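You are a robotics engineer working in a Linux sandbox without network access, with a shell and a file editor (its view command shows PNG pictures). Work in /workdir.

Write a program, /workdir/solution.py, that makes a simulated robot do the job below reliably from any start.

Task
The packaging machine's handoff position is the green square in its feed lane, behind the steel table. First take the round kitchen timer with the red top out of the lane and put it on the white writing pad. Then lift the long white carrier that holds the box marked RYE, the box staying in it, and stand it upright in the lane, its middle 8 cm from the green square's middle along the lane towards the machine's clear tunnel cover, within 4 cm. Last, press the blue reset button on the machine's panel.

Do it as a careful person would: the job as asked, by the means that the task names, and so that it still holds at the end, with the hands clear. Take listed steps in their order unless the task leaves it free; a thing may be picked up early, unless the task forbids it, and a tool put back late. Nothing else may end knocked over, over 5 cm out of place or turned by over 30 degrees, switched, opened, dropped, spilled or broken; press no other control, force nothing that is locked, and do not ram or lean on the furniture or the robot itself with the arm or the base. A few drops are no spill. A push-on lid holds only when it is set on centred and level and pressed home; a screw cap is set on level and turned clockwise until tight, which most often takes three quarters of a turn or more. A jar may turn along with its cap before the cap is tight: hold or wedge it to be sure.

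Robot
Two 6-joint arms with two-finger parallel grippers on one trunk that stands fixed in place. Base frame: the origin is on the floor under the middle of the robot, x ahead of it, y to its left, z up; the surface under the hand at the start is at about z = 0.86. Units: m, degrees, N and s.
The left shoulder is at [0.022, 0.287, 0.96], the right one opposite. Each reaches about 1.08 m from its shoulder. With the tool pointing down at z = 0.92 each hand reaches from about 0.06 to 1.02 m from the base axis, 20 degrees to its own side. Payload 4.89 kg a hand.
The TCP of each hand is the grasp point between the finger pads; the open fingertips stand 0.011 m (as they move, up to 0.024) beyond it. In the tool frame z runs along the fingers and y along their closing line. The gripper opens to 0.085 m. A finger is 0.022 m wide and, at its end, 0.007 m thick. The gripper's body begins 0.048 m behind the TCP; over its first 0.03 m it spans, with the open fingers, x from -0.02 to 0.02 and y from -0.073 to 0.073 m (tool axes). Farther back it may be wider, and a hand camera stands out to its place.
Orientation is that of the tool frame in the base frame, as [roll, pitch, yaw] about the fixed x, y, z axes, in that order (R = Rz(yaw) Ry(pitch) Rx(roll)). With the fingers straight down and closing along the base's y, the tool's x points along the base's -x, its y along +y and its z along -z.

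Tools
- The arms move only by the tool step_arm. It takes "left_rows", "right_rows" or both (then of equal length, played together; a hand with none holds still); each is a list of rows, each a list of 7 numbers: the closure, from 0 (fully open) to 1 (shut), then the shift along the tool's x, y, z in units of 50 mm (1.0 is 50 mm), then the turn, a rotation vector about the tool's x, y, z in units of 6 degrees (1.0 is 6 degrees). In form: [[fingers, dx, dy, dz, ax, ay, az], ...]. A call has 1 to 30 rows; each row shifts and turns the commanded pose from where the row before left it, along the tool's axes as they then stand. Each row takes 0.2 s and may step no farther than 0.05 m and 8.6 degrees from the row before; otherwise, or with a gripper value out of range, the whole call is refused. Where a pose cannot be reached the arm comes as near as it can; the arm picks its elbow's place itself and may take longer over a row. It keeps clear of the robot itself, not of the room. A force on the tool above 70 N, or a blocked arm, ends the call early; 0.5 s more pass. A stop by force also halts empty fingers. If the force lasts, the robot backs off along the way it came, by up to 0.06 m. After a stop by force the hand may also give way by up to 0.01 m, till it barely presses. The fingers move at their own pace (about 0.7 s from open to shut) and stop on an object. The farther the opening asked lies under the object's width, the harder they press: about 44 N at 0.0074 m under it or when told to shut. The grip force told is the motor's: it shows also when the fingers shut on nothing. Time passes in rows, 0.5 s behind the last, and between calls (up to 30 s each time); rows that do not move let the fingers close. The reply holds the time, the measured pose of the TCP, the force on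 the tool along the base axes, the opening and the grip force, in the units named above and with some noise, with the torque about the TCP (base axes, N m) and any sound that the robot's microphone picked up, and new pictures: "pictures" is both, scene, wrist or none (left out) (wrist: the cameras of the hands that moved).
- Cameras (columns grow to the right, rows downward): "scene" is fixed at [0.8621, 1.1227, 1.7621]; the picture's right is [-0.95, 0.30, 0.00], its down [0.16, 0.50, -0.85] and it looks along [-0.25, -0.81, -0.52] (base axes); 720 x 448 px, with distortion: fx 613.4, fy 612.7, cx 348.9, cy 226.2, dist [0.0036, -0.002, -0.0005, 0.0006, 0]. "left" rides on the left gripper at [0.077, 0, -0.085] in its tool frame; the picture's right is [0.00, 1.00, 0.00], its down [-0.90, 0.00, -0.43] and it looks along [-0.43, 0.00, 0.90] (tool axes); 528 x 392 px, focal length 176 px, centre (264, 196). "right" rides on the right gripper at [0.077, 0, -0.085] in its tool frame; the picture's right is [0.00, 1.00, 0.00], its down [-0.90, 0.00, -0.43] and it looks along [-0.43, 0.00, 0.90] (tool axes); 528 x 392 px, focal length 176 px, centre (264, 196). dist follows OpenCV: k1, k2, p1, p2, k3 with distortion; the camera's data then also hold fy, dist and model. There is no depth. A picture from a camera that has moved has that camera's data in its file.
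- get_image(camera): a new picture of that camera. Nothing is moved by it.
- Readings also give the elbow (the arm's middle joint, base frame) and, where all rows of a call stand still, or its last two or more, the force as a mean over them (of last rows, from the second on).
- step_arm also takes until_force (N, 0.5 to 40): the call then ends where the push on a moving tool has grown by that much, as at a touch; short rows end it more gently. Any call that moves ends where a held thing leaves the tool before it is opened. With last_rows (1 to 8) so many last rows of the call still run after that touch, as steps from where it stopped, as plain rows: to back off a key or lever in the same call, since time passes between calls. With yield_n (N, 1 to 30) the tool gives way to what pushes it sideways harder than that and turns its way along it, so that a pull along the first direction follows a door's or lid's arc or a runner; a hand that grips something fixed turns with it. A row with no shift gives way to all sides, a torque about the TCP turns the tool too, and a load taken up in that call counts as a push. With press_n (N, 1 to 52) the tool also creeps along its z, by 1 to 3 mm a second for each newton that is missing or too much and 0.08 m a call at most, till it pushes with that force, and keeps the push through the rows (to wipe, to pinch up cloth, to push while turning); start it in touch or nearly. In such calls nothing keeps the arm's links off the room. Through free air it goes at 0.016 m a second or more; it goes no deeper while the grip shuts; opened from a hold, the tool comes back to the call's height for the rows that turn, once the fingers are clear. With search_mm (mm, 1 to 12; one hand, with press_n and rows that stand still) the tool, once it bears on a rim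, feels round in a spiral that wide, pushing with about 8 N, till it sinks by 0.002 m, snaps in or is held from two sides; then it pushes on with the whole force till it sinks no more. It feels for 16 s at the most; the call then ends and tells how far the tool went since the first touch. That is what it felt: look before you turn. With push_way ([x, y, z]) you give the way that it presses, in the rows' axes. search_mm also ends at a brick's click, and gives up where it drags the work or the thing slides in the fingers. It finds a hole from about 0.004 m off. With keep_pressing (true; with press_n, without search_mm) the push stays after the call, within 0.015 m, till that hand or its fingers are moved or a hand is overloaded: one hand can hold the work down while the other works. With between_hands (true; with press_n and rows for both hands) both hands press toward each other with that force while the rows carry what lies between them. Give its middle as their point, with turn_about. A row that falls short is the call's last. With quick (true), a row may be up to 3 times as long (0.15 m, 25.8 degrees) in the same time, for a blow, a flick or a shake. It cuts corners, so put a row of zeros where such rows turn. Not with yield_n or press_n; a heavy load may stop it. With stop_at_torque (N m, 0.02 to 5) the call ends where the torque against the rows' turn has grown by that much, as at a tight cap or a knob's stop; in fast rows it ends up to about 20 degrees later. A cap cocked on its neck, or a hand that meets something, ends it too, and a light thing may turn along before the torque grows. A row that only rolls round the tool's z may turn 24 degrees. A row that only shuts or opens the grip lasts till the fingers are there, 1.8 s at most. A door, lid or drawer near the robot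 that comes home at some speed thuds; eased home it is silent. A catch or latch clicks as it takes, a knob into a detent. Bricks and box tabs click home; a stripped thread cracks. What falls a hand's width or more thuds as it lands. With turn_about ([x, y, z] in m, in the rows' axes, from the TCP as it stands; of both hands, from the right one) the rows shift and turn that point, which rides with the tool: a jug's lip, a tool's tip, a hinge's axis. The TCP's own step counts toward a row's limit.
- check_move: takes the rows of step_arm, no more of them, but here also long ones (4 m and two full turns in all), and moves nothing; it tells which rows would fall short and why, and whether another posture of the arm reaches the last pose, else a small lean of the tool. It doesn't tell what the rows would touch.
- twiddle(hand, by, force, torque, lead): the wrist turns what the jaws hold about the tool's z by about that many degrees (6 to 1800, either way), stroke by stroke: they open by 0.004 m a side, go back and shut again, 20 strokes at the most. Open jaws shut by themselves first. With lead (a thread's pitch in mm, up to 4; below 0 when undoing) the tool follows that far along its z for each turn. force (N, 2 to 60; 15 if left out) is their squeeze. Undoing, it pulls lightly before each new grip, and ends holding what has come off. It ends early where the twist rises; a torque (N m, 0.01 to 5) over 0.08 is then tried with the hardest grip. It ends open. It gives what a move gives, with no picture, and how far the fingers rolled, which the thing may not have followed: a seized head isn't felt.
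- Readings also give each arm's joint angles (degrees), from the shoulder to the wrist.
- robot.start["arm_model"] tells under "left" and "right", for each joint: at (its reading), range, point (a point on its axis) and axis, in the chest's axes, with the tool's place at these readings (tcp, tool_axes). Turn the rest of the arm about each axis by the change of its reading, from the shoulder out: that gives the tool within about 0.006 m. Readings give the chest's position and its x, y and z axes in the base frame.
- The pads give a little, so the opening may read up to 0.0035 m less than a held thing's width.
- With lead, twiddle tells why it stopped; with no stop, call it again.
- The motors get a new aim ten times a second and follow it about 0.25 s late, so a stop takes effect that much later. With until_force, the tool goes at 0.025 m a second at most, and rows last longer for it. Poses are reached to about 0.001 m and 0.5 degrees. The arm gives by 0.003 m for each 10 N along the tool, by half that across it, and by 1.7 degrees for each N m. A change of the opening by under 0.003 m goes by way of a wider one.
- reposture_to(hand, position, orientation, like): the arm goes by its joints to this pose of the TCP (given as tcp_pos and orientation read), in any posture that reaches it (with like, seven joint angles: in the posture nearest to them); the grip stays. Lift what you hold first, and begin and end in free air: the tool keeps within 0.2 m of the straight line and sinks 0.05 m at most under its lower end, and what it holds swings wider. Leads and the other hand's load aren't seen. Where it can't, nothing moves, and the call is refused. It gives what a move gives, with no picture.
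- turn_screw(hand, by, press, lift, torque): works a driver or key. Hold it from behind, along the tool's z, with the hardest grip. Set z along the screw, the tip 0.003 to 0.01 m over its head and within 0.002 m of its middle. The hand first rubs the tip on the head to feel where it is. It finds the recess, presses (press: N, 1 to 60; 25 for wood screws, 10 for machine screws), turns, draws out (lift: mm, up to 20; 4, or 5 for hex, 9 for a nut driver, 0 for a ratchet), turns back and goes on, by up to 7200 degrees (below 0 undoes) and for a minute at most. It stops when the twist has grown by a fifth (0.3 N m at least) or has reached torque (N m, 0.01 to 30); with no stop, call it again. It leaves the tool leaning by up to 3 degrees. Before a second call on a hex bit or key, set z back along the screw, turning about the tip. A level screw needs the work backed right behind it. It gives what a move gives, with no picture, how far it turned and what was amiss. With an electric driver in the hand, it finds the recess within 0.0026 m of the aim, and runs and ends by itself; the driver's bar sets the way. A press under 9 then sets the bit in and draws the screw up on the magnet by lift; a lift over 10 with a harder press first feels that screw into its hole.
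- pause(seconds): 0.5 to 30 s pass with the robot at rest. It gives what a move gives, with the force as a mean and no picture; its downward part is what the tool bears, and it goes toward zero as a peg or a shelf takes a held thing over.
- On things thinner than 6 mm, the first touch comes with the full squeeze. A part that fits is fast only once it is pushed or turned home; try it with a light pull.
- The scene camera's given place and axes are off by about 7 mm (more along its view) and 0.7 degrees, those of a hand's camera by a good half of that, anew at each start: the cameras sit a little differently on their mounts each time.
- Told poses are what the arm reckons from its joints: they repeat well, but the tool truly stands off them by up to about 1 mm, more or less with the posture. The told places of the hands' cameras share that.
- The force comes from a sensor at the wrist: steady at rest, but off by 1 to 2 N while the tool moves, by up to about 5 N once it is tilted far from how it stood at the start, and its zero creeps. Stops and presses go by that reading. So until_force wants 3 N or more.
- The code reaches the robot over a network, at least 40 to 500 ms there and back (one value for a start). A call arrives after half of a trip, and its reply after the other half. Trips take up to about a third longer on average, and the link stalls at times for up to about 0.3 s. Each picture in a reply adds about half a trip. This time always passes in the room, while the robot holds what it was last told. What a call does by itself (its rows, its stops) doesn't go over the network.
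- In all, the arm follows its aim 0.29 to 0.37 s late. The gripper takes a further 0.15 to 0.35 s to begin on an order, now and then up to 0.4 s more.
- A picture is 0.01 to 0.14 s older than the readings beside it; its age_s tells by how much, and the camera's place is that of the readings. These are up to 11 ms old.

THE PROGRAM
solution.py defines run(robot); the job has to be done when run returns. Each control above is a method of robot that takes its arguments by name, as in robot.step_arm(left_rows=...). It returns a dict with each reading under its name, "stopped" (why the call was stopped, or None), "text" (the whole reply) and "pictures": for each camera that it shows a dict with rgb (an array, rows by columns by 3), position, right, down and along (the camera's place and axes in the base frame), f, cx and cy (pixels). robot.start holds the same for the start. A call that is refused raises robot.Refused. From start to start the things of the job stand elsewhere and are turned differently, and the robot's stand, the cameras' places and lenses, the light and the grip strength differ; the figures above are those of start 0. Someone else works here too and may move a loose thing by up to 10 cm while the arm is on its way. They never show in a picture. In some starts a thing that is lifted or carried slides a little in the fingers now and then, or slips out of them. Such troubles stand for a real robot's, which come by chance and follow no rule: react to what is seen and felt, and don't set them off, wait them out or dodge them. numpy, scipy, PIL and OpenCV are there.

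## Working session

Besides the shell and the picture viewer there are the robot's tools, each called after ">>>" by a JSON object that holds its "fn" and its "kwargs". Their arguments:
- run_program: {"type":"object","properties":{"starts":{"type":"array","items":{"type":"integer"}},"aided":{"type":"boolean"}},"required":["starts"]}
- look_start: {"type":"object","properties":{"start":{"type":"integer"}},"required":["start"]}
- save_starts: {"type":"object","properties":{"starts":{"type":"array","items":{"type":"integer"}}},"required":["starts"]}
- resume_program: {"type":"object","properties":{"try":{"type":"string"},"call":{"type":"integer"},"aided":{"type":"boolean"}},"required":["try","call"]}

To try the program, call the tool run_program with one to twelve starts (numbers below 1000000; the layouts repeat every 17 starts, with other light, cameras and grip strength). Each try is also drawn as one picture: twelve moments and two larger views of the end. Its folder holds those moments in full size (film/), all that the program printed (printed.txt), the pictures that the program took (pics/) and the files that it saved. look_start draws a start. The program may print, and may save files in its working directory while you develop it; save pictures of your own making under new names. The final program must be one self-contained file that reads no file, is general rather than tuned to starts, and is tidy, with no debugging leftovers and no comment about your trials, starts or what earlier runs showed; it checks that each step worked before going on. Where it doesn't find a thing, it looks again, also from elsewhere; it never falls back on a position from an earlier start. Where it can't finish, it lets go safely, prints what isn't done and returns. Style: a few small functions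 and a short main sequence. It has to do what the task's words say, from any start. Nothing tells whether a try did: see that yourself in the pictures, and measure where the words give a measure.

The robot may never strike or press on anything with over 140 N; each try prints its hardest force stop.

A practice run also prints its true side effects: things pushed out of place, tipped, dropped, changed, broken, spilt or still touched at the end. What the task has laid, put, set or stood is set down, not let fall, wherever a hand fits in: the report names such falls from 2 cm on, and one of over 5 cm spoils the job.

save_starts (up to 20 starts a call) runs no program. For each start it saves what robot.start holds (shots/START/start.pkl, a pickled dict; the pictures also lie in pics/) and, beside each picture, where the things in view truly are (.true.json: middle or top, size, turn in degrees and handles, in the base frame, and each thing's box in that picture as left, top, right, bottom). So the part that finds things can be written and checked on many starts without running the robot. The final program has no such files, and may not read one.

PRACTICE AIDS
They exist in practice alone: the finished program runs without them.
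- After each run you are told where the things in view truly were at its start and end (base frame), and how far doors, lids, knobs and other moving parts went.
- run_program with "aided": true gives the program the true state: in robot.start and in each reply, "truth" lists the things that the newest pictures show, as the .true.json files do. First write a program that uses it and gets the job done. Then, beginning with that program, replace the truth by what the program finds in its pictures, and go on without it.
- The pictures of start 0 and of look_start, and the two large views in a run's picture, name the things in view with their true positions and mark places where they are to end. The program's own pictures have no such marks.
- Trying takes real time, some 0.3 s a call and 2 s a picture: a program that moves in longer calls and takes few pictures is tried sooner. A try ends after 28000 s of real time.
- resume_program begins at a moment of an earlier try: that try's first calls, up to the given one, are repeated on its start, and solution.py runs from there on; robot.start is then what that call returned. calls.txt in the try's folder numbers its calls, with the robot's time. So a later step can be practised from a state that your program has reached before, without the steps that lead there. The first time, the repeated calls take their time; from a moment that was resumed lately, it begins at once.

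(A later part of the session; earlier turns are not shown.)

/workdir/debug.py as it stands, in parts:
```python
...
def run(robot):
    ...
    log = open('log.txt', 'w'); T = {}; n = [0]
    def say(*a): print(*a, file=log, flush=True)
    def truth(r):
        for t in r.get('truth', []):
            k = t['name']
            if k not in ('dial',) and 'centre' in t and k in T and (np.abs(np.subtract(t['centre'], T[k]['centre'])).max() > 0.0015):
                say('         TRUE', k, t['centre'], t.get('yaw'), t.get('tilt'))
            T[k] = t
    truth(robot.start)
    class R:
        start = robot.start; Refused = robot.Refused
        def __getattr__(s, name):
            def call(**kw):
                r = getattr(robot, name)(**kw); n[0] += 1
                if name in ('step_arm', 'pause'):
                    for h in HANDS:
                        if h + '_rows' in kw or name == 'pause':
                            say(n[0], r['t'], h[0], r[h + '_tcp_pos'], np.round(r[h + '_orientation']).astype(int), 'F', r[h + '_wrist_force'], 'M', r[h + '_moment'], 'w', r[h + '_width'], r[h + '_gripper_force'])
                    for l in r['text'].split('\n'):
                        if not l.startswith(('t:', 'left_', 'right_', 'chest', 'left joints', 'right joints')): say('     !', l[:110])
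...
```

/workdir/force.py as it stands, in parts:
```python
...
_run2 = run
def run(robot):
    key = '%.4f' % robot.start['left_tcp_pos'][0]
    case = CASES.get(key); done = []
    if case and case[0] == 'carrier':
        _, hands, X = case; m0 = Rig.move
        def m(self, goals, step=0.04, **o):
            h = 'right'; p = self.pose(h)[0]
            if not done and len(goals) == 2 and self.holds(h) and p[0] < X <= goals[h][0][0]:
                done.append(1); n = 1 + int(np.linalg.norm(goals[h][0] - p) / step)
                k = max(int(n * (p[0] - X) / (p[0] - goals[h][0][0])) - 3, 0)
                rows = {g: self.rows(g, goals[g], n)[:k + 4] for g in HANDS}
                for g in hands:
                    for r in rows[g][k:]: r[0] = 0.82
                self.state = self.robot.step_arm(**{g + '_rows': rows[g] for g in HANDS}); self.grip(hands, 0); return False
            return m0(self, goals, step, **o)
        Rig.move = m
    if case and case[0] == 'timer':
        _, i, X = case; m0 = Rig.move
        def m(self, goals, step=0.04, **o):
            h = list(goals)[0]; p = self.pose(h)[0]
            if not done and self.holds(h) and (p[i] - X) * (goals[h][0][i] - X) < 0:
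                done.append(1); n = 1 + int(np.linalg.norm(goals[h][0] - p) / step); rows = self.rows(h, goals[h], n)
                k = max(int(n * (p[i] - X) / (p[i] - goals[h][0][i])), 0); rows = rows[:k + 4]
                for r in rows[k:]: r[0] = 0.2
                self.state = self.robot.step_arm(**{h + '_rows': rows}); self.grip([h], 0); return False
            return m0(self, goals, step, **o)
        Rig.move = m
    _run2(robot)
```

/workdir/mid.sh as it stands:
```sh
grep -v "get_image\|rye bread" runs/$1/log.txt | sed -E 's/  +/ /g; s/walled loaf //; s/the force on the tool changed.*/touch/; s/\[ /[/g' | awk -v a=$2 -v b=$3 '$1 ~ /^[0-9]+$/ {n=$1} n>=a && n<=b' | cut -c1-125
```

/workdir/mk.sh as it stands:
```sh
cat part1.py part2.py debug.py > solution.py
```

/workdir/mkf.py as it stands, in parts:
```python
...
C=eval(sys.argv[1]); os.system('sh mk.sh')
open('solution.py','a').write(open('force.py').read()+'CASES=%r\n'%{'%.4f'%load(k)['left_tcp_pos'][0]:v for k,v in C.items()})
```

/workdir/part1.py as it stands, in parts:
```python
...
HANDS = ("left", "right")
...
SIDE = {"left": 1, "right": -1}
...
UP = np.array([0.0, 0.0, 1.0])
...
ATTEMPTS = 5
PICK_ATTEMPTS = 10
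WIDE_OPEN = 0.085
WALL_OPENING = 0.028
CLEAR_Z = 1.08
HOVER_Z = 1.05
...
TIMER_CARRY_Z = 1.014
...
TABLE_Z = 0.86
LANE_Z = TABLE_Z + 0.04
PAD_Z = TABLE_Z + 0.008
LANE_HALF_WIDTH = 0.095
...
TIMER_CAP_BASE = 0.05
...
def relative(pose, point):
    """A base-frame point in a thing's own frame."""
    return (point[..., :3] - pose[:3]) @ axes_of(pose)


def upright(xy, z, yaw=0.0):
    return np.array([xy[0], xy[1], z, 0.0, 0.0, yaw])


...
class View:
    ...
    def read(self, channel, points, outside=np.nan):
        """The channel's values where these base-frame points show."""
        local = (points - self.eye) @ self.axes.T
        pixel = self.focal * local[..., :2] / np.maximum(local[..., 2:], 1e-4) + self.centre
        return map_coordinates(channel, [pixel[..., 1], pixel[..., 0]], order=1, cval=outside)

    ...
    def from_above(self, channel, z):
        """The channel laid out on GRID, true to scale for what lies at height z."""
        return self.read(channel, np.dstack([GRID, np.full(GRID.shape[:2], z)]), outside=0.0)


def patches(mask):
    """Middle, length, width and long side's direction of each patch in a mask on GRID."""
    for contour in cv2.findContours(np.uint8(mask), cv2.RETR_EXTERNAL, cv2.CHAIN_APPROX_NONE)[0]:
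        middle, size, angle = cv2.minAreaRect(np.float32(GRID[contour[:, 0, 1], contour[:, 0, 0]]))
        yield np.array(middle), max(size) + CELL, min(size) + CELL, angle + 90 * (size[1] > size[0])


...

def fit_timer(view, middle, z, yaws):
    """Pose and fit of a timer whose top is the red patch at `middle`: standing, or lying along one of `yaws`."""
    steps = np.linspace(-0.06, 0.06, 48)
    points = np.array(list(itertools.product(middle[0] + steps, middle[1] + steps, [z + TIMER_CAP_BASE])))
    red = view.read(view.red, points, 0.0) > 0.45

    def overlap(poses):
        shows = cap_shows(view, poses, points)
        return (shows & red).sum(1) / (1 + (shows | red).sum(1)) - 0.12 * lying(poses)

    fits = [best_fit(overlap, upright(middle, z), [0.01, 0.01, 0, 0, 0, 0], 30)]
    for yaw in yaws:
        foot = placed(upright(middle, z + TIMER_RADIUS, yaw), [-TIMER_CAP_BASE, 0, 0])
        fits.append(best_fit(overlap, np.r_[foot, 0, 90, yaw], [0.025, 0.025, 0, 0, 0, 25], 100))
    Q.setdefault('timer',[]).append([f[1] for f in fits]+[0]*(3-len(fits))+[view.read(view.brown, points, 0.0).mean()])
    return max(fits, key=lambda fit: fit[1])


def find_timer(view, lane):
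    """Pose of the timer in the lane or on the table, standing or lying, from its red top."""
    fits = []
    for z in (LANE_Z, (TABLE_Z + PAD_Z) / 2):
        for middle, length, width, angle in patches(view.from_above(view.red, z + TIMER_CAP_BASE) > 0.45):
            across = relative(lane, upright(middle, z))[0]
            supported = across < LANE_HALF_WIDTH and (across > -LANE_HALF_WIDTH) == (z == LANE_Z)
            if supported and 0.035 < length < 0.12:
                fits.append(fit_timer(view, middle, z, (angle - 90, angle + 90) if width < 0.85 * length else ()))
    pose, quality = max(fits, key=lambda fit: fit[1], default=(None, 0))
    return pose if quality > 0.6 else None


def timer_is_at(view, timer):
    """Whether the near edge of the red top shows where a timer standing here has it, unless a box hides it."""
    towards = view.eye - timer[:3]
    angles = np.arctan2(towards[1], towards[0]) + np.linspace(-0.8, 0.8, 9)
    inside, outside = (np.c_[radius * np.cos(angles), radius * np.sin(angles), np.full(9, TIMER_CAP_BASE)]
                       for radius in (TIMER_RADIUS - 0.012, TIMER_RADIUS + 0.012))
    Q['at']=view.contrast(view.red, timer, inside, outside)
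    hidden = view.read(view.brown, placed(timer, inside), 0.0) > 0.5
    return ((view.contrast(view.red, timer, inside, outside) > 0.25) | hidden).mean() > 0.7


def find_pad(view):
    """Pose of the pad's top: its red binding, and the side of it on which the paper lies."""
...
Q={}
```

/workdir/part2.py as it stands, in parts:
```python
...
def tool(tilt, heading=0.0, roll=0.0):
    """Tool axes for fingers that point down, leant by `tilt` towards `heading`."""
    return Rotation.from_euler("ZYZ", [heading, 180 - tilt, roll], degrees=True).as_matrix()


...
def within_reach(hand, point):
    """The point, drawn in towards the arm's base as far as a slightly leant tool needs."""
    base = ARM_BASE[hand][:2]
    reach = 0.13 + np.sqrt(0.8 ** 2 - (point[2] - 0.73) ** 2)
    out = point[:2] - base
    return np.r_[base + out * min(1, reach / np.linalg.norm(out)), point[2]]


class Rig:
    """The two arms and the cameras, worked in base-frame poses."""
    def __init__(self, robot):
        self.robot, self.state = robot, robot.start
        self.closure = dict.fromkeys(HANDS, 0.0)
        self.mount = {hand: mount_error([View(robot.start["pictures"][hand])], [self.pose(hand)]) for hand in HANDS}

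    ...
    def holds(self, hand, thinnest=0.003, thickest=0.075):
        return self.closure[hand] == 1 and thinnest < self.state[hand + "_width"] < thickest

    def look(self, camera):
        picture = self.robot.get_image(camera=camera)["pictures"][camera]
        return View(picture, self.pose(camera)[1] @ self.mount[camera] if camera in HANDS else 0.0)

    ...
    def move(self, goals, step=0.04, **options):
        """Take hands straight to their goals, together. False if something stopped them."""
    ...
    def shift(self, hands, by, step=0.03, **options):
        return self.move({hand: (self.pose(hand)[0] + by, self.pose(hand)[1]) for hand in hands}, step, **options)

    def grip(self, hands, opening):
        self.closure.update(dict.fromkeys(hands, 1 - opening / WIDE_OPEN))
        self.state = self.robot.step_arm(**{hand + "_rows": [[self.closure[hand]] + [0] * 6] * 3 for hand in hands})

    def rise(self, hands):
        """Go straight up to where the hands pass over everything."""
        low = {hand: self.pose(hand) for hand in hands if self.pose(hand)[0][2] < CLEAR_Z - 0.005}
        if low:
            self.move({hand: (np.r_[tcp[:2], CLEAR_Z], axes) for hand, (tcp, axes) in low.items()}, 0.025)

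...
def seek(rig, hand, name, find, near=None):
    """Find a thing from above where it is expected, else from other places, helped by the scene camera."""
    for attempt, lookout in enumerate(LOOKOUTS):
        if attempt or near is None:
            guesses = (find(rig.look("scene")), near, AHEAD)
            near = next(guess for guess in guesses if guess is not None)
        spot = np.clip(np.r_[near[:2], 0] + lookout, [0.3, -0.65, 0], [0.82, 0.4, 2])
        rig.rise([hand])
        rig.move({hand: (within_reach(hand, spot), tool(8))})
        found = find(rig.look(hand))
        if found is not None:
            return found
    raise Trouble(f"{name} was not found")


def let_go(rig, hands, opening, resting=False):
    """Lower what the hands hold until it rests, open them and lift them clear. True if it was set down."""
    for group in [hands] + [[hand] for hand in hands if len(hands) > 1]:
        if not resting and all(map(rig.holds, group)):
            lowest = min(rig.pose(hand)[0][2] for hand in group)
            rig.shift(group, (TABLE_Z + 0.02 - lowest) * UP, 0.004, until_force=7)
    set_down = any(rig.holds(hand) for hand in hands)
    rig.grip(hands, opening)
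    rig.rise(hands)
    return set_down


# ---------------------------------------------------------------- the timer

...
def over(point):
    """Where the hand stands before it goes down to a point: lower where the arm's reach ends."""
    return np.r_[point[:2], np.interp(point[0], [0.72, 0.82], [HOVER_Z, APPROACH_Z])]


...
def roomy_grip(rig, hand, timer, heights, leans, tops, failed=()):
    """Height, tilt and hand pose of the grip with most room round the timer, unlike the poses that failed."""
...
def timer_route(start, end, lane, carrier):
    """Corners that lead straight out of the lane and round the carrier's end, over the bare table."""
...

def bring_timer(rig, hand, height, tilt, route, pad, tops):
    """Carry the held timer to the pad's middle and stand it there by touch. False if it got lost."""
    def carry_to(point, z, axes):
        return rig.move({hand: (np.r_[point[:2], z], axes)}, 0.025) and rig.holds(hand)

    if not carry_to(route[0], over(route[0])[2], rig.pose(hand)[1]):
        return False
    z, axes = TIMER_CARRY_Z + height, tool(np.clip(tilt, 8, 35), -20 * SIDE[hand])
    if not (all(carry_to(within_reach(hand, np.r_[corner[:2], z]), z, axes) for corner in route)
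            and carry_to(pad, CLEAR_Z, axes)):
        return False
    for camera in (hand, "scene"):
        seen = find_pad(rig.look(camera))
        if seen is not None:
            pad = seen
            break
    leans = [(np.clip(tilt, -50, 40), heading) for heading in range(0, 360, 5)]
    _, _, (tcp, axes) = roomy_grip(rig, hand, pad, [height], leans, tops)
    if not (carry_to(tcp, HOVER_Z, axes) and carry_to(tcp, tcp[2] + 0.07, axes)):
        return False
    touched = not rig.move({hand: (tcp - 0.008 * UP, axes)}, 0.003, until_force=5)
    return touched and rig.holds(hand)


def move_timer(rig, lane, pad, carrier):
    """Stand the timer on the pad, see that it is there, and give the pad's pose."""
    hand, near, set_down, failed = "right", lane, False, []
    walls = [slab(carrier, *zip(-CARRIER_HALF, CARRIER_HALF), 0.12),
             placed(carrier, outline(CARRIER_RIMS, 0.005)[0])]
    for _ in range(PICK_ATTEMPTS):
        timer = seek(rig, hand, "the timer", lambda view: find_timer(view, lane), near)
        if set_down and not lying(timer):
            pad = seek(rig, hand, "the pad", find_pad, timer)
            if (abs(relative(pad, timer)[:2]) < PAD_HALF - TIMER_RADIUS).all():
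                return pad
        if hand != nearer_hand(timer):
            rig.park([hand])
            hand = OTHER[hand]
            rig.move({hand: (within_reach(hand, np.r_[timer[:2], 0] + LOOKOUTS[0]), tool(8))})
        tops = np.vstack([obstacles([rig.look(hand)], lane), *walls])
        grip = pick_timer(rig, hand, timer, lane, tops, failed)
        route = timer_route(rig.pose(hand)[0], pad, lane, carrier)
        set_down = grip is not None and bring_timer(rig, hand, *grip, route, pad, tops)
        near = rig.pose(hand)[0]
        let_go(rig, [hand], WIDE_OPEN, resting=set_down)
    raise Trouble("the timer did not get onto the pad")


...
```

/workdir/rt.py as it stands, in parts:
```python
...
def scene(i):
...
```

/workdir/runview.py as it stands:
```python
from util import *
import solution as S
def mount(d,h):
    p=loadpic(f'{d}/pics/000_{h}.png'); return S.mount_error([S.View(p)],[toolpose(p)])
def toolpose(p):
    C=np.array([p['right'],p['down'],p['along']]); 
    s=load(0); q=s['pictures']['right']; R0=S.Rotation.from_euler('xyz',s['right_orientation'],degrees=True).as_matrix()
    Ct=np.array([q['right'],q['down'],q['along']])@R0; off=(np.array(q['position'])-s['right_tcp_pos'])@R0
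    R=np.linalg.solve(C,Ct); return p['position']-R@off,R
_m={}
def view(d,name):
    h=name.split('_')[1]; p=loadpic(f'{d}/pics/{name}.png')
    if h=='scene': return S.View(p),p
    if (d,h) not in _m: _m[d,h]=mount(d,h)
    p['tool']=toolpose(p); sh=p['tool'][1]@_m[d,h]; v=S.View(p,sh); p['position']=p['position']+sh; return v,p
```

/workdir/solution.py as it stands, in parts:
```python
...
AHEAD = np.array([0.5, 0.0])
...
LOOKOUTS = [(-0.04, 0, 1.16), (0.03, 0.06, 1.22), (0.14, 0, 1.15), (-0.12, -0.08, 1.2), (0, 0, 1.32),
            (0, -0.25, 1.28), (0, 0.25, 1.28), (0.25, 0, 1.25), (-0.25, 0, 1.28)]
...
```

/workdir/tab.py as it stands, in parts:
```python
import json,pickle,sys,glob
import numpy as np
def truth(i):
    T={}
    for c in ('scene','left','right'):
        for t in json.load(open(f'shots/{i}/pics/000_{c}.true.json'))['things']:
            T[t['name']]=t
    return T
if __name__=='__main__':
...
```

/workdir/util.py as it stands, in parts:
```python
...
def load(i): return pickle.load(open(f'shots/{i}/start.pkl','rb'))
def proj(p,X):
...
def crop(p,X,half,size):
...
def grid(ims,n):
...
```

```bash
cd /workdir && python3 - <<'E'
def edit(path,pairs):
    s=open(path).read()
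    for x,y in pairs:
        assert s.count(x)==1,(x,s.count(x)); s=s.replace(x,y)
    open(path,'w').write(s)
s=open('part1.py').read()
a=s.index('def find_timer('); b=s.index('def timer_is_at(')
edit('part1.py',[(s[a:b],'''def find_timer(view, lane):
    """Pose of the timer in the lane or on the table, standing or lying, from its red top.

    Where the top runs together with the pad's duller binding, only vivid red is counted.
    """
    vivid = np.minimum(view.red, cv2.dilate(view.red, np.ones((3, 3))) - 0.4)
    for redness in (view.red, vivid):
        fits = []
        for z in (LANE_Z, (TABLE_Z + PAD_Z) / 2):
            for middle, length, width, angle in patches(view.from_above(redness, z + TIMER_CAP_BASE) > 0.45):
                across = relative(lane, upright(middle, z))[0]
                supported = across < LANE_HALF_WIDTH and (across > -LANE_HALF_WIDTH) == (z == LANE_Z)
                if supported and 0.035 < length < 0.12:
                    yaws = (angle - 90, angle + 90) if width < 0.85 * length else ()
                    fits.append(fit_timer(view, redness, middle, z, yaws))
        pose, quality = max(fits, key=lambda fit: fit[1], default=(None, 0))
        if quality > 0.6:
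            return pose
    return None


'''),('def fit_timer(view, middle, z, yaws):','def fit_timer(view, redness, middle, z, yaws):'),
('    red = view.read(view.red, points, 0.0) > 0.45','    red = view.read(redness, points, 0.0) > 0.45')])
s=open('part2.py').read()
a=s.index('def let_go('); b=s.index('# ---------------------------------------------------------------- the timer')
c=s.index('def bring_timer('); d=s.index('def move_timer(')
edit('part2.py',[(s[a:b],'''def let_go(rig, hands, opening):
    """Lower what the hands hold until it pushes back on each, then open and lift them. True if it was set down."""
    hanging = list(filter(rig.holds, hands))
    for _ in range(TOUCH_ATTEMPTS):
        if hanging:
            lowest = min(rig.pose(hand)[0][2] for hand in hanging)
            rig.shift(hanging, (TABLE_Z + 0.015 - lowest) * UP, 0.004, until_force=6)
            rig.shift(hanging, -0.004 * UP)
            hanging = list(filter(rig.bears, hands))
    set_down = all(map(rig.holds, hands)) and not hanging
    rig.grip(hands, opening)
    rig.rise(hands)
    return set_down


'''),(s[c:d],'''def bring_timer(rig, hand, height, tilt, route, pad, tops):
    """Carry the held timer to just over the pad's middle, or until it gets lost."""
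    def carry_to(point, z, axes):
        return rig.move({hand: (np.r_[point[:2], z], axes)}, 0.025) and rig.holds(hand)

    z, axes = TIMER_CARRY_Z + height, tool(np.clip(tilt, 8, 35), -20 * SIDE[hand])
    if not (carry_to(route[0], over(route[0])[2], rig.pose(hand)[1])
            and all(carry_to(within_reach(hand, np.r_[corner[:2], z]), z, axes) for corner in route)
            and carry_to(pad, CLEAR_Z, axes)):
        return
    for camera in (hand, "scene"):
        seen = find_pad(rig.look(camera))
        if seen is not None:
            pad = seen
            break
    leans = [(np.clip(tilt, -50, 40), heading) for heading in range(0, 360, 5)]
    _, _, (tcp, axes) = roomy_grip(rig, hand, pad, [height], leans, tops)
    if carry_to(tcp, HOVER_Z, axes):
        carry_to(tcp, tcp[2] + 0.07, axes)


'''),
('''        route = timer_route(rig.pose(hand)[0], pad, lane, carrier)
        set_down = grip is not None and bring_timer(rig, hand, *grip, route, pad, tops)
        near = rig.pose(hand)[0]
        let_go(rig, [hand], WIDE_OPEN, resting=set_down)
''','''        if grip is not None:
            bring_timer(rig, hand, *grip, timer_route(rig.pose(hand)[0], pad, lane, carrier), pad, tops)
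        near = rig.pose(hand)[0]
        set_down = let_go(rig, [hand], WIDE_OPEN)
'''),
('''        self.closure = dict.fromkeys(HANDS, 0.0)
''','''        self.closure, self.unloaded = dict.fromkeys(HANDS, 0.0), {}
'''),
('''    def look(self, camera):''','''    def bears(self, hand):
        """Whether the hand holds a thing that does not push back from below."""
        return self.holds(hand) and self.state[hand + "_wrist_force"][2] < self.unloaded[hand] + 1.5

    def look(self, camera):'''),
('''    def grip(self, hands, opening):
''','''    def grip(self, hands, opening):
        self.unloaded.update({hand: self.state[hand + "_wrist_force"][2] for hand in hands})
''')])
edit('part1.py',[('PICK_ATTEMPTS = 10\n','PICK_ATTEMPTS = 10\nTOUCH_ATTEMPTS = 10\n')])
E
sh mk.sh; cat > t8.py <<'E'
from runview import *
from rt import scene
import sol_021 as O, sys
np.set_printoptions(precision=3,suppress=True)
from multiprocessing import Pool
def one(d):
    k=int(d.split('start')[1]); car,lane,pad,_=scene(k%17); out=[]; n0=0
    for f in sorted(glob.glob(d+'/pics/*.png')):
        n=f.split('/')[-1][:-4]
        try: v,p=view(d,n)
        except Exception as e: continue
        if O.find_timer(v,lane) is None:
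            n0+=1
            S.Q.clear(); b=S.find_timer(v,lane)
            if b is not None: out.append('%s %s %s q=%.2f pad %s'%(d[5:],n,b,np.max(np.array(S.Q['timer'])[:,:3]),pad[:2]))
    return n0,out
if __name__=='__main__':
    with Pool(4) as P:
        R=P.map(one,sorted(glob.glob('runs/02[012]_start*')))
    print(sum(r[0] for r in R),'pictures where the first pass finds nothing')
    for r in R:
        for l in r[1]: print(l)
E
nproc; OMP_NUM_THREADS=1 timeout 560 python3 t8.py
```

```text
2
273 pictures where the first pass finds nothing
020_start210 050_left [0.459 0.084 0.864 0.    0.    0.   ] q=0.66 pad [0.454 0.077]
021_start212 081_left [  0.533   0.206   0.895   0.     90.    110.22 ] q=0.68 pad [0.367 0.227]
021_start212 097_left [  0.461   0.241   0.895   0.     90.    146.605] q=0.62 pad [0.367 0.227]
021_start212 098_scene [  0.443   0.22    0.895   0.     90.    146.842] q=0.67 pad [0.367 0.227]
021_start212 100_left [  0.46    0.242   0.895   0.     90.    147.626] q=0.72 pad [0.367 0.227]
021_start212 101_scene [  0.443   0.22    0.895   0.     90.    146.56 ] q=0.63 pad [0.367 0.227]
021_start212 103_left [  0.456   0.24    0.895   0.     90.    145.932] q=0.83 pad [0.367 0.227]
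021_start212 104_scene [  0.443   0.221   0.895   0.     90.    148.427] q=0.63 pad [0.367 0.227]
021_start212 106_left [  0.458   0.239   0.895   0.     90.    143.797] q=0.68 pad [0.367 0.227]
021_start212 107_scene [  0.443   0.22    0.895   0.     90.    146.56 ] q=0.65 pad [0.367 0.227]
021_start212 109_left [  0.462   0.243   0.895   0.     90.    146.342] q=0.64 pad [0.367 0.227]
021_start212 110_scene [  0.442   0.22    0.895   0.     90.    146.584] q=0.67 pad [0.367 0.227]
021_start212 113_scene [  0.442   0.22    0.895   0.     90.    146.805] q=0.64 pad [0.367 0.227]
021_start212 115_left [  0.461   0.241   0.895   0.     90.    148.347] q=0.63 pad [0.367 0.227]
021_start212 116_scene [  0.443   0.22    0.895   0.     90.    146.507] q=0.65 pad [0.367 0.227]
021_start212 119_scene [  0.442   0.22    0.895   0.     90.    146.515] q=0.65 pad [0.367 0.227]
021_start212 121_left [  0.46    0.24    0.895   0.     90.    143.472] q=0.61 pad [0.367 0.227]
021_start227 047_left [  0.516   0.13    0.895   0.     90.    212.379] q=0.65 pad [0.454 0.077]
021_start244 066_left [  0.516   0.129   0.895   0.     90.    213.01 ] q=0.63 pad [0.454 0.077]
```

```bash
cd /workdir && sed -i 's/0.004, until_force=6)/0.004, until_force=7)/' part2.py && python3 - <<'E'
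s=open('debug.py').read()
s=s.replace("    truth(robot.start)\n","    truth(robot.start)\n    for h in HANDS:\n        if h not in robot.start['pictures']: robot.start['pictures'][h] = robot.get_image(camera=h)['pictures'][h]\n")
open('debug.py','w').write(s)
s=open('force.py').read()
s=s.replace("    _run2(robot)\n","""    if case and case[0] == 'touch':
        m0 = Rig.move; left = {1: case[1], 2: case[1]}
        def m(self, goals, step=0.04, **o):
            h = list(goals)[0]
            k = 2 if self.state[h + '_width'] < 0.02 else 1
            if 'until_force' in o and self.holds(h) and left[k]:
                left[k] -= 1
                m0(self, {g: (self.pose(g)[0] - 0.01 * UP, self.pose(g)[1]) for g in goals}, step); return False
            return m0(self, goals, step, **o)
        Rig.move = m
    if case and case[0] == 'lower':
        m0 = Rig.move
        def m(self, goals, step=0.04, **o):
            if 'until_force' in o and len(goals) == 2 and self.holds('left') and not done and self.pose('left')[0][0] > 0.8:
                done.append(1); self.shift(HANDS, -0.02 * UP); u = dict(self.unloaded); self.grip(case[1], 0.016); self.grip(case[1], 0); self.unloaded = u; return False
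            return m0(self, goals, step, **o)
        Rig.move = m
    _run2(robot)
""")
open('force.py','w').write(s)
E
sh mk.sh; grep -n pause runs/021_start212/calls.txt; sed -n 72,82p runs/021_start212/calls.txt
```

```text
26:26 43.8 s pause
59:59 109.2 s pause
76:76 145.8 s pause
72 137.7 s step_arm
73 140.3 s step_arm
74 141.5 s step_arm
75 143.9 s step_arm
76 145.8 s pause
77 148.4 s step_arm
78 150.0 s step_arm
79 150.3 s get_image
80 151.2 s get_image
81 153.7 s step_arm
82 154.0 s get_image
```

```bash
cd /workdir; ls runs | tail -5; sh mk.sh; grep -n "def let_go" -A14 solution.py; grep -n "def bears" -A3 solution.py; grep -n "not in robot.start" debug.py; grep -n "case\[0\]" force.py; python3 -c "import solution"
```

```text
022_start212
022_start243
023_start243
024_start243
025_start243
465:def let_go(rig, hands, opening):
466-    """Lower what the hands hold until it pushes back on each, then open and lift them. True if it was set down."""
467-    hanging = list(filter(rig.holds, hands))
468-    for _ in range(TOUCH_ATTEMPTS):
469-        if hanging:
470-            lowest = min(rig.pose(hand)[0][2] for hand in hanging)
471-            rig.shift(hanging, (TABLE_Z + 0.015 - lowest) * UP, 0.004, until_force=7)
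472-            rig.shift(hanging, -0.004 * UP)
473-            hanging = list(filter(rig.bears, hands))
474-    set_down = all(map(rig.holds, hands)) and not hanging
475-    rig.grip(hands, opening)
476-    rig.rise(hands)
477-    return set_down
478-
479-
397:    def bears(self, hand):
398-        """Whether the hand holds a thing that does not push back from below."""
399-        return self.holds(hand) and self.state[hand + "_wrist_force"][2] < self.unloaded[hand] + 1.5
400-
18:        if h not in robot.start['pictures']: robot.start['pictures'][h] = robot.get_image(camera=h)['pictures'][h]
8:    if case and case[0] == 'carrier':
21:    if case and case[0] == 'timer':
32:    if case and case[0] == 'touch':
42:    if case and case[0] == 'lower':
```

>>> {"fn": "resume_program", "kwargs": {"try": "021_start212", "call": 78, "aided": true}}

```text
start 212: the program ran to its end; ended at 196 s after 32 calls; force stops 0; side effects: kitchen timer tipped; kitchen timer was dropped, not set down; kitchen timer was let fall 14 cm into its place; picture: runs/026_start212/film.png
truly, at the start (base frame, m): kitchen timer middle [0.864, -0.125, 0.917], turned -47.0 degrees; writing pad middle [0.367, 0.227, 0.864], turned -53.0 degrees; walled loaf carrier middle [0.631, -0.001, 0.929], turned 0.0 degrees; packaging machine handoff position top [0.88, -0.07, 0.9], turned -90.0 degrees; packaging machine reset button middle [1.054, 0.17, 1.04], slid to -0.0 (shut 0.0, open 0.004); small rye bread box middle [0.636, 0.0, 0.92], turned -90.0 degrees; bread block middle [0.6, -0.4, 0.919]
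truly, at the end (base frame, m): kitchen timer middle [0.441, 0.246, 0.899], turned -124.0 degrees; writing pad middle [0.367, 0.227, 0.864], turned -53.0 degrees; walled loaf carrier middle [0.631, -0.002, 0.929], turned 0.0 degrees; packaging machine handoff position top [0.88, -0.07, 0.9], turned -90.0 degrees; packaging machine reset button middle [1.054, 0.17, 1.04], slid to -0.0 (shut 0.0, open 0.004); bread block middle [0.6, -0.4, 0.919]; tunnel guard lid middle [0.753, 0.75, 1.039], turned to -0.0 degrees (shut 0.0, open 195.0); pen middle [0.63, -0.71, 0.865], turned -6.0 degrees; dial middle [0.416, 0.263, 0.899], turned to 0.2 degrees (shut 0.0, open 355.0); small white bread box middle [0.706, 0.362, 0.915], turned -93.0 degrees
truly, parts that move: packaging machine reset button slides from 0 (shut) to 4 (open) mm: -0 at the start, -0 to -0 on the way, -0 at the end; tunnel guard lid turns from 0 (shut) to 195 (open) degrees: -0 at the start, -0 to -0 on the way, -0 at the end; dial turns from 0 (shut) to 355 (open) degrees: 0 at the start, 0 to 1.1 on the way, 0.2 at the end; feed pusher slides from 0 (shut) to 1280 (open) mm: 0 at the start, 0 to 0 on the way, 0 at the end; packaging machine emergency stop slides from 0 (shut) to 8 (open) mm: 0 at the start, 0 to 0 on the way, 0 at the end; packaging machine start button slides from 0 (shut) to 4 (open) mm: -0 at the start, -0 to -0 on the way, -0 at the end; packaging machine stop button slides from 0 (shut) to 4 (open) mm: -0 at the start, -0 to -0 on the way, -0 at the end; counter clear button slides from 0 (shut) to 4 (open) mm: -0 at the start, -0 to -0 on the way, -0 at the end
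Stopped: the pad was not found. Not done: timer onto the pad, carrier into the lane, reset button.
```

```bash
cd /workdir && sh mk.sh && cat >> solution.py <<'E'

_seek = seek; _first = [1]
def seek(rig, hand, name, find, near=None):
    if name == "the pad" and _first:
        _first.pop(); return upright((0.367, 0.227), PAD_Z, -53)
    return _seek(rig, hand, name, find, near)
E
```

```text
(no output)
```

>>> {"fn": "resume_program", "kwargs": {"try": "021_start212", "call": 78, "aided": true}}

```text
start 212: the program ran to its end; ended at 206 s after 37 calls; force stops 0; side effects: kitchen timer tipped; kitchen timer was dropped, not set down; kitchen timer was let fall 14 cm into its place; picture: runs/027_start212/film.png
truly, at the start (base frame, m): kitchen timer middle [0.864, -0.125, 0.917], turned -47.0 degrees; writing pad middle [0.367, 0.227, 0.864], turned -53.0 degrees; walled loaf carrier middle [0.631, -0.001, 0.929], turned 0.0 degrees; packaging machine handoff position top [0.88, -0.07, 0.9], turned -90.0 degrees; packaging machine reset button middle [1.054, 0.17, 1.04], slid to -0.0 (shut 0.0, open 0.004); small rye bread box middle [0.636, 0.0, 0.92], turned -90.0 degrees; bread block middle [0.6, -0.4, 0.919]
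truly, at the end (base frame, m): kitchen timer middle [0.441, 0.246, 0.899], turned -124.0 degrees; writing pad middle [0.367, 0.227, 0.864], turned -53.0 degrees; walled loaf carrier middle [0.631, -0.002, 0.929], turned 0.0 degrees; packaging machine handoff position top [0.88, -0.07, 0.9], turned -90.0 degrees; packaging machine reset button middle [1.054, 0.17, 1.04], slid to -0.0 (shut 0.0, open 0.004); bread block middle [0.6, -0.4, 0.919]; tunnel guard lid middle [0.753, 0.75, 1.039], turned to -0.0 degrees (shut 0.0, open 195.0); pen middle [0.63, -0.71, 0.865], turned -6.0 degrees; dial middle [0.416, 0.263, 0.899], turned to 0.2 degrees (shut 0.0, open 355.0); small white bread box middle [0.706, 0.362, 0.915], turned -93.0 degrees
truly, parts that move: packaging machine reset button slides from 0 (shut) to 4 (open) mm: -0 at the start, -0 to -0 on the way, -0 at the end; dial turns from 0 (shut) to 355 (open) degrees: 0.2 at the start, 0.2 to 0.2 on the way, 0.2 at the end; tool drawer slides from 0 (shut) to 360 (open) mm: 0 at the start, 0 to 0 on the way, 0 at the end; tunnel guard lid turns from 0 (shut) to 195 (open) degrees: -0 at the start, -0 to -0 on the way, -0 at the end; feed pusher slides from 0 (shut) to 1280 (open) mm: 0 at the start, 0 to 0 on the way, 0 at the end; packaging machine emergency stop slides from 0 (shut) to 8 (open) mm: 0 at the start, 0 to 0 on the way, 0 at the end; packaging machine start button slides from 0 (shut) to 4 (open) mm: -0 at the start, -0 to -0 on the way, -0 at the end; packaging machine stop button slides from 0 (shut) to 4 (open) mm: -0 at the start, -0 to -0 on the way, -0 at the end
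Stopped: the timer was not found. Not done: timer onto the pad, carrier into the lane, reset button.
```

```bash
cd /workdir && sh mid.sh 027_start212 8 62 | sed -E 's/ M \[[^]]*\]//'
```

```text
8 167.1 r [0.7902, -0.0808, 1.1594] [180 8 -180] F [0.7, -0.6, 0.1] w 0.0852 0.0
 find_timer None {} 
 find_timer None {'timer': [[0.135, 0.025, 0.019, 0.515], [0.138, 0.351, 0.241, 0.0], [0.164, 0.401, 0.467, 0.0]]} 
11 170.7 r [0.7305, -0.056, 1.2195] [-180 8 -180] F [0.1, -0.6, 0.0] w 0.0852 0.0
 find_timer None {} 
 find_timer None {'timer': [[0.14, 0.025, 0.019, 0.519], [0.138, 0.346, 0.255, 0.0], [0.162, 0.418, 0.473, 0.0]]} 
14 174.4 r [0.7948, -0.0784, 1.1503] [180 8 180] F [0.6, -0.4, 0.5] w 0.0852 0.1
 find_timer None {} 
 find_timer None {'timer': [[0.146, 0.013, 0.031, 0.513], [0.137, 0.345, 0.254, 0.0], [0.168, 0.462, 0.539, 0.0]]} 
17 177.9 r [0.7606, -0.1469, 1.1993] [-180 8 180] F [0.5, -0.3, 0.1] w 0.0852 0.1
 find_timer None {} 
 find_timer None {'timer': [[0.136, 0.015, 0.021, 0.511], [0.138, 0.332, 0.234, 0.0], [0.168, 0.472, 0.552, 0.0]]} 
20 181.9 r [0.668, -0.1373, 1.3191] [-180 8 -180] F [0.7, -0.1, -0.1] w 0.0852 0.0
 find_timer None {'timer': [[0.155, 0.401, 0.373, 0.0]]} 
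 find_timer None {'timer': [[0.137, 0.001, 0.023, 0.518], [0.139, 0.332, 0.239, 0.0], [0.159, 0.377, 0.438, 0.0]]} 
23 186.6 r [0.7639, -0.3249, 1.2806] [180 8 -180] F [0.3, -0.6, 1.1] w 0.0852 0.1
 find_timer None {} 
 find_timer None {'timer': [[0.141, 0.014, 0.026, 0.519], [0.137, 0.345, 0.235, 0.0], [0.166, 0.465, 0.514, 0.0]]} 
26 191.7 r [0.617, 0.0227, 1.2792] [-180 8 -180] F [0.5, -0.6, 0.2] w 0.0852 0.0
 find_timer None {} 
 find_timer None {'timer': [[0.141, 0.008, 0.026, 0.52], [0.138, 0.348, 0.234, 0.0], [0.162, 0.402, 0.464, 0.0]]} 
29 195.9 r [0.7285, -0.1096, 1.2504] [180 8 -180] F [0.5, 0.0, 0.1] w 0.0852 0.0
 find_timer None {} 
 find_timer None {'timer': [[0.142, 0.027, 0.016, 0.519], [0.137, 0.345, 0.254, 0.0], [0.167, 0.479, 0.539, 0.0]]} 
32 199.6 r [0.6312, -0.0671, 1.2789] [-180 8 -180] F [0.1, -0.6, 0.4] w 0.0852 0.0
 find_timer None {'timer': [[0.129, 0.398, 0.319, 0.0]]} 
34 202.1 l [0.4496, 0.5502, 1.2199] [-180 0 180] F [-0.7, -0.1, -0.5] w 0.0848 0.0
34 202.1 r [0.6315, -0.0672, 1.2793] [-180 8 -180] F [0.5, -0.5, 0.1] w 0.0852 0.1
35 205.7 l [0.4498, 0.55, 1.2198] [180 0 -180] F [0.3, -0.5, -0.1] w 0.0848 0.0
35 205.7 r [0.4486, -0.5493, 1.2185] [180 0 180] F [0.5, -0.3, -0.3] w 0.0852 0.1
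```

```bash
cd /workdir && sh mk.sh && cat > t9.py <<'E'
from runview import *
from rt import scene
np.set_printoptions(precision=3,suppress=True,linewidth=200)
car,lane,pad,_=scene(8); T=np.array([0.455,0.2365])
def best(v,ch):
    z=0.864; fits=[]
    for m,l,w,an in S.patches(v.from_above(ch,z+S.TIMER_CAP_BASE)>0.45):
        if 0.035<l<0.12 and m[0]<0.78: fits.append(S.fit_timer(v,ch,m,z,(an-90,an+90) if w<0.85*l else ()))
    if not fits: return '   -         '
    p,q=max(fits,key=lambda f:f[1]); return '%.2f e%3.0f y%3.0f'%(q,1000*np.linalg.norm(p[:2]-T),p[5]%360)
L=[('runs/021_start212',n) for n in '097_left 100_left 103_left 106_left 109_left 112_left 115_left 118_left 121_left 098_scene'.split()]
L+=[('runs/026_start212',f.split('/')[-1][:-4]) for f in sorted(glob.glob('runs/026_start212/pics/*_right.png'))]
L+=[('runs/027_start212',f.split('/')[-1][:-4]) for f in sorted(glob.glob('runs/027_start212/pics/*_scene.png'))[3:6]]
import runview
for d in ('runs/026_start212','runs/027_start212'):
    for h in S.HANDS: runview._m[d,h]=mount('runs/021_start212',h)
for d,n in L:
    v,p=view(d,n)
    viv=np.minimum(v.red,cv2.dilate(v.red,np.ones((3,3)))-0.4)
    print(d[5:8],'%-10s'%n,' | '.join(best(v,c) for c in (v.red,viv,v.red-0.15,v.red-0.22,v.red-0.3,v.red-0.37)))
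E
python3 t9.py
```

```text
021 097_left   0.39 e 69 y  0 | 0.62 e  7 y147 | 0.64 e  4 y145 | 0.58 e  4 y144 | 0.50 e  6 y143 | 0.43 e  4 y144
021 100_left   0.31 e 73 y  0 | 0.72 e  8 y148 | 0.64 e 11 y150 | 0.59 e  7 y148 | 0.51 e  4 y144 | 0.49 e109 y328
021 103_left   0.26 e 74 y  0 | 0.83 e  4 y146 | 0.81 e  6 y146 | 0.74 e  4 y147 | 0.67 e  5 y147 | 0.58 e  4 y146
021 106_left   0.51 e  9 y147 | 0.68 e  5 y144 | 0.61 e  3 y143 | 0.56 e  5 y141 | 0.50 e  2 y139 | 0.48 e109 y327
021 109_left   0.27 e 71 y  0 | 0.64 e 10 y146 | 0.59 e 11 y147 | 0.57 e109 y326 | 0.57 e110 y326 | 0.56 e109 y328
021 112_left   0.27 e115 y345 | 0.59 e  9 y144 | 0.51 e 10 y144 | 0.52 e 13 y143 | 0.45 e 10 y139 |    -         
021 115_left   0.36 e 69 y  0 | 0.63 e  8 y148 | 0.50 e 11 y148 | 0.56 e 12 y152 | 0.45 e 11 y152 | 0.39 e 14 y154
021 118_left   0.50 e 30 y 29 |    -          |    -          |    -          |    -          |    -         
021 121_left   0.39 e 30 y169 | 0.61 e  6 y143 | 0.59 e  5 y143 | 0.52 e  6 y143 | 0.42 e  4 y138 | 0.41 e110 y323
021 098_scene  0.35 e 72 y 21 | 0.67 e 21 y147 | 0.36 e 64 y  0 | 0.36 e 78 y 14 | 0.22 e 20 y152 | 0.40 e 18 y156
026 102_right     -          |    -          |    -          |    -          |    -          |    -         
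026 106_right  0.55 e 12 y151 | 0.55 e  2 y141 | 0.56 e  4 y142 | 0.50 e  5 y139 | 0.42 e  2 y139 | 0.43 e113 y321
026 109_right  0.38 e 23 y157 | 0.59 e  7 y146 | 0.50 e 10 y149 | 0.49 e  7 y145 | 0.54 e113 y327 | 0.56 e114 y328
026 112_right  0.26 e 78 y  0 | 0.72 e  6 y147 | 0.31 e106 y 24 | 0.37 e  8 y145 | 0.42 e  5 y144 | 0.37 e  3 y142
026 115_right  0.51 e  9 y146 | 0.52 e  6 y141 | 0.52 e  2 y138 | 0.50 e112 y317 | 0.55 e113 y324 | 0.51 e115 y334
026 118_right  0.44 e 19 y154 | 0.54 e114 y324 | 0.65 e114 y329 | 0.65 e114 y328 | 0.55 e114 y331 |    -         
026 121_right  0.25 e119 y342 |    -          | 0.23 e 17 y136 |    -          |    -          |    -         
026 124_right  0.43 e 26 y163 | 0.52 e  4 y143 | 0.52 e  9 y143 | 0.45 e  2 y137 | 0.38 e115 y319 | 0.44 e115 y326
026 127_right  0.24 e106 y 22 |    -          | 0.35 e101 y 32 | 0.27 e141 y  6 |    -          |    -         
026 130_right  0.45 e 22 y159 | 0.55 e  7 y142 | 0.51 e  4 y141 | 0.43 e  4 y140 | 0.47 e114 y325 | 0.49 e116 y326
027 116_scene  0.35 e 72 y 21 | 0.47 e 21 y147 | 0.35 e 67 y  0 | 0.35 e 78 y 13 | 0.34 e 83 y 11 | 0.31 e 18 y154
027 119_scene  0.34 e 72 y 21 | 0.54 e 21 y147 | 0.36 e 62 y  0 | 0.36 e 78 y 14 | 0.33 e 86 y  7 | 0.36 e 18 y154
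027 122_scene  0.33 e 74 y 20 | 0.55 e 20 y148 | 0.37 e 75 y 21 | 0.36 e 79 y 16 | 0.35 e 79 y 13 | 0.28 e 20 y154
```

```bash
cd /workdir && python3 - <<'E'
s=open('part2.py').read()
x='''    """Find a thing from above where it is expected, else from other places, helped by the scene camera."""
    for attempt, lookout in enumerate(LOOKOUTS):
        if attempt or near is None:
'''
y='''    """Look for a thing round where it is expected or the scene camera shows it, then all over the table."""
    for attempt, lookout in enumerate(2 * LOOKOUTS):
        if attempt >= len(LOOKOUTS):
            near = AHEAD
        elif attempt or near is None:
'''
assert s.count(x)==1; open('part2.py','w').write(s.replace(x,y))
E
sh mk.sh && cat >> solution.py <<'E'

_seek = seek; _first = [1]
def seek(rig, hand, name, find, near=None):
    if name == "the pad" and _first:
        _first.pop(); return upright((0.367, 0.227), PAD_Z, -53)
    return _seek(rig, hand, name, find, near)
E
```

```text
(no output)
```

>>> {"fn": "resume_program", "kwargs": {"try": "021_start212", "call": 78, "aided": true}}

```text
start 212: the program ran to its end; ended at 236 s after 55 calls; force stops 0; side effects: kitchen timer tipped; kitchen timer was dropped, not set down; kitchen timer was let fall 14 cm into its place; picture: runs/028_start212/film.png
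truly, at the start (base frame, m): kitchen timer middle [0.864, -0.125, 0.917], turned -47.0 degrees; writing pad middle [0.367, 0.227, 0.864], turned -53.0 degrees; walled loaf carrier middle [0.631, -0.001, 0.929], turned 0.0 degrees; packaging machine handoff position top [0.88, -0.07, 0.9], turned -90.0 degrees; packaging machine reset button middle [1.054, 0.17, 1.04], slid to -0.0 (shut 0.0, open 0.004); small rye bread box middle [0.636, 0.0, 0.92], turned -90.0 degrees; bread block middle [0.6, -0.4, 0.919]
truly, at the end (base frame, m): kitchen timer middle [0.441, 0.246, 0.899], turned -124.0 degrees; writing pad middle [0.367, 0.227, 0.864], turned -53.0 degrees; walled loaf carrier middle [0.631, -0.002, 0.929], turned 0.0 degrees; packaging machine handoff position top [0.88, -0.07, 0.9], turned -90.0 degrees; packaging machine reset button middle [1.054, 0.17, 1.04], slid to -0.0 (shut 0.0, open 0.004); bread block middle [0.6, -0.4, 0.919]; tunnel guard lid middle [0.753, 0.75, 1.039], turned to -0.0 degrees (shut 0.0, open 195.0); pen middle [0.63, -0.71, 0.865], turned -6.0 degrees; dial middle [0.416, 0.263, 0.899], turned to 0.2 degrees (shut 0.0, open 355.0); small white bread box middle [0.706, 0.362, 0.915], turned -93.0 degrees
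truly, parts that move: packaging machine reset button slides from 0 (shut) to 4 (open) mm: -0 at the start, -0 to -0 on the way, -0 at the end; dial turns from 0 (shut) to 355 (open) degrees: 0.2 at the start, 0.2 to 0.2 on the way, 0.2 at the end; tool drawer slides from 0 (shut) to 360 (open) mm: 0 at the start, 0 to 0 on the way, 0 at the end; tunnel guard lid turns from 0 (shut) to 195 (open) degrees: -0 at the start, -0 to -0 on the way, -0 at the end; feed pusher slides from 0 (shut) to 1280 (open) mm: 0 at the start, 0 to 0 on the way, 0 at the end; packaging machine emergency stop slides from 0 (shut) to 8 (open) mm: 0 at the start, 0 to 0 on the way, 0 at the end; packaging machine start button slides from 0 (shut) to 4 (open) mm: -0 at the start, -0 to -0 on the way, -0 at the end; packaging machine stop button slides from 0 (shut) to 4 (open) mm: -0 at the start, -0 to -0 on the way, -0 at the end
Stopped: the timer was not found. Not done: timer onto the pad, carrier into the lane, reset button.
```

```bash
cd /workdir && sh mid.sh 028_start212 30 110 | sed -E 's/ M \[[^]]*\]//' | cut -c1-105
```

```text
32 198.6 r [0.631, -0.068, 1.2786] [-180 8 180] F [0.6, -0.9, -0.1] w 0.0852 0.1
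 find_timer None {'timer': [[0.136, 0.392, 0.34, 0.0]]} 
34 201.8 r [0.4587, -0.0005, 1.1613] [-180 8 -180] F [0.6, -0.6, 0.4] w 0.0852 0.0
 find_timer None {'timer': [[0.217, 0.321, 0.267, 0.0], [0.103, 0.179, 0.49, 0.0]]} 
36 204.8 r [0.5305, 0.0594, 1.2194] [-180 8 180] F [0.3, -0.4, -0.1] w 0.0852 0.1
 find_timer None {'timer': [[0.206, 0.273, 0.219, 0.0], [0.062, 0.067, 0.538, 0.0]]} 
38 207.9 r [0.6401, 0.0009, 1.1508] [180 8 180] F [0.3, -0.5, 0.5] w 0.0852 0.0
 find_timer None {'timer': [[0.176, 0.409, 0.446, 0.0]]} 
40 211.2 r [0.3803, -0.0813, 1.1994] [180 8 -180] F [0.5, -0.5, -0.2] w 0.0852 0.1
 find_timer None {'timer': [[0.242, 0.218, 0.24, 0.0]]} 
42 214.2 r [0.4998, 0.0004, 1.32] [-180 8 -180] F [0.1, -0.5, 0.4] w 0.0852 0.1
 find_timer None {'timer': [[0.184, 0.279, 0.264, 0.0]]} 
44 217.6 r [0.4993, -0.2503, 1.2808] [-180 8 180] F [0.3, -0.1, 0.5] w 0.0852 0.0
 find_timer None {'timer': [[0.112, 0.218, 0.141, 0.0], [0.095, 0.18, 0.333, 0.0]]} 
46 222.3 r [0.4523, 0.1753, 1.2794] [-180 8 180] F [0.2, -0.7, 0.1] w 0.0852 0.1
 find_timer None {'timer': [[0.223, 0.276, 0.303, 0.0]]} 
48 225.9 r [0.6894, -0.0377, 1.2511] [-180 8 180] F [0.1, 0.0, 0.3] w 0.0852 0.1
 find_timer None {} 
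50 229.5 r [0.3001, 0.0001, 1.2776] [180 8 180] F [0.6, -0.6, -0.1] w 0.0852 0.1
 find_timer None {'timer': [[0.214, 0.34, 0.298, 0.0]]} 
52 232.0 l [0.4495, 0.5503, 1.2199] [-180 0 180] F [0.0, 0.1, -0.3] w 0.0848 0.1
52 232.0 r [0.3006, 0.0, 1.2779] [180 8 180] F [0.3, -0.6, 0.3] w 0.0852 0.1
53 236.0 l [0.4496, 0.5505, 1.2198] [180 0 -180] F [-0.5, 0.1, -0.6] w 0.0848 0.1
53 236.0 r [0.4505, -0.5499, 1.2216] [-180 0 -180] F [0.0, -0.1, 0.3] w 0.0852 0.0
```

```bash
cd /workdir && sh mk.sh && cat > t10.py <<'E'
from runview import *
import runview
ims=[];raw=[]
for d in ('runs/026_start212','runs/027_start212','runs/028_start212'):
    for h in S.HANDS: runview._m[d,h]=mount('runs/021_start212',h)
d='runs/028_start212'
N=[f.split('/')[-1][:-4] for f in sorted(glob.glob(d+'/pics/*_right.png'))][-9:]
for d,n in [(d,N[0]),(d,N[1]),(d,N[4]),(d,N[6]),('runs/026_start212','106_right'),('runs/021_start212','109_left')]:
    v,p=view(d,n)
    X=[0.41,0.268,0.9]; c,M=crop(p,X,30,240); raw.append(c)
    r=cv2.warpAffine(v.red,M,(240,240),flags=0)
    ims.append(cv2.applyColorMap(np.uint8(np.clip(r/1.6,0,1)*255),cv2.COLORMAP_TURBO)); print(d,n,r.max())
cv2.imwrite('v/a.png',grid(raw+ims,6))
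E
python3 t10.py
```

```text
runs/028_start212 138_right 1.1174064
runs/028_start212 140_right 0.9574857
runs/028_start212 147_right 0.7955179
runs/028_start212 152_right 0.9160166
runs/026_start212 106_right 1.1300905
runs/021_start212 109_left 1.0969903
```

View /workdir/v/a.png

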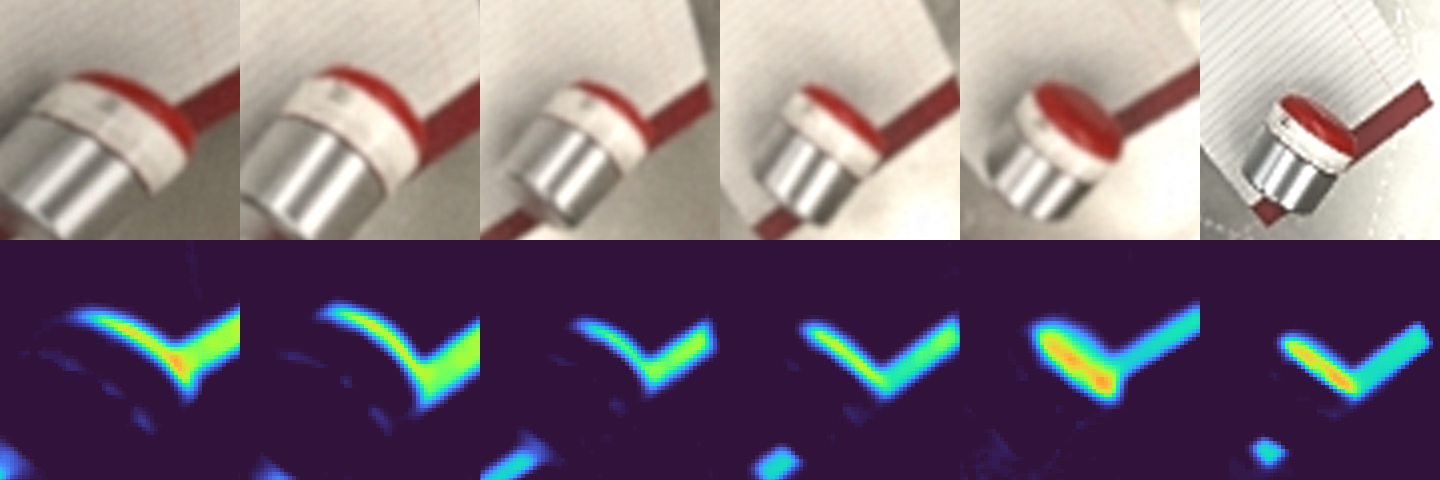

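```bash
cd /workdir && python3 - <<'E'
from tab import truth
import numpy as np
seen={}
for i in range(57):
    T=truth(i); ly=T['packaging machine handoff position']['top'][1] if 'packaging machine handoff position' in T else None
    for n,t in T.items():
        if n not in seen and ('tunnel' in n or 'spray' in n or 'bottle' in n or 'emerg' in n): seen[n]=1; print(i,ly,t)
from util import *
ims=[]
for i in (2,9,11,12,19,26,28,29,36,43,45,46):
    p=load(i)['pictures']['scene']
    if p['position'][1]<0:
        m=p['rgb'][...,::-1].copy()
        for y in (0.1,0.2,0.3,0.4):
            for z in (1.1,1.2,1.3):
                u,v=proj(p,[0.753,y,z])[0]; cv2.circle(m,(int(u),int(v)),2,(0,0,255),-1)
                if y==0.1 or z==1.3: cv2.putText(m,'%.1f'%(z if y==0.1 else y),(int(u)+3,int(v)),0,0.35,(0,255,255),1)
        ims.append(m); print(i,p['position'])
cv2.imwrite('v/a.png',grid(ims[:2],2))
E
```

```text
9 [ 0.6399 -0.858   1.7297]
12 [ 0.9367 -0.8694  1.5981]
```

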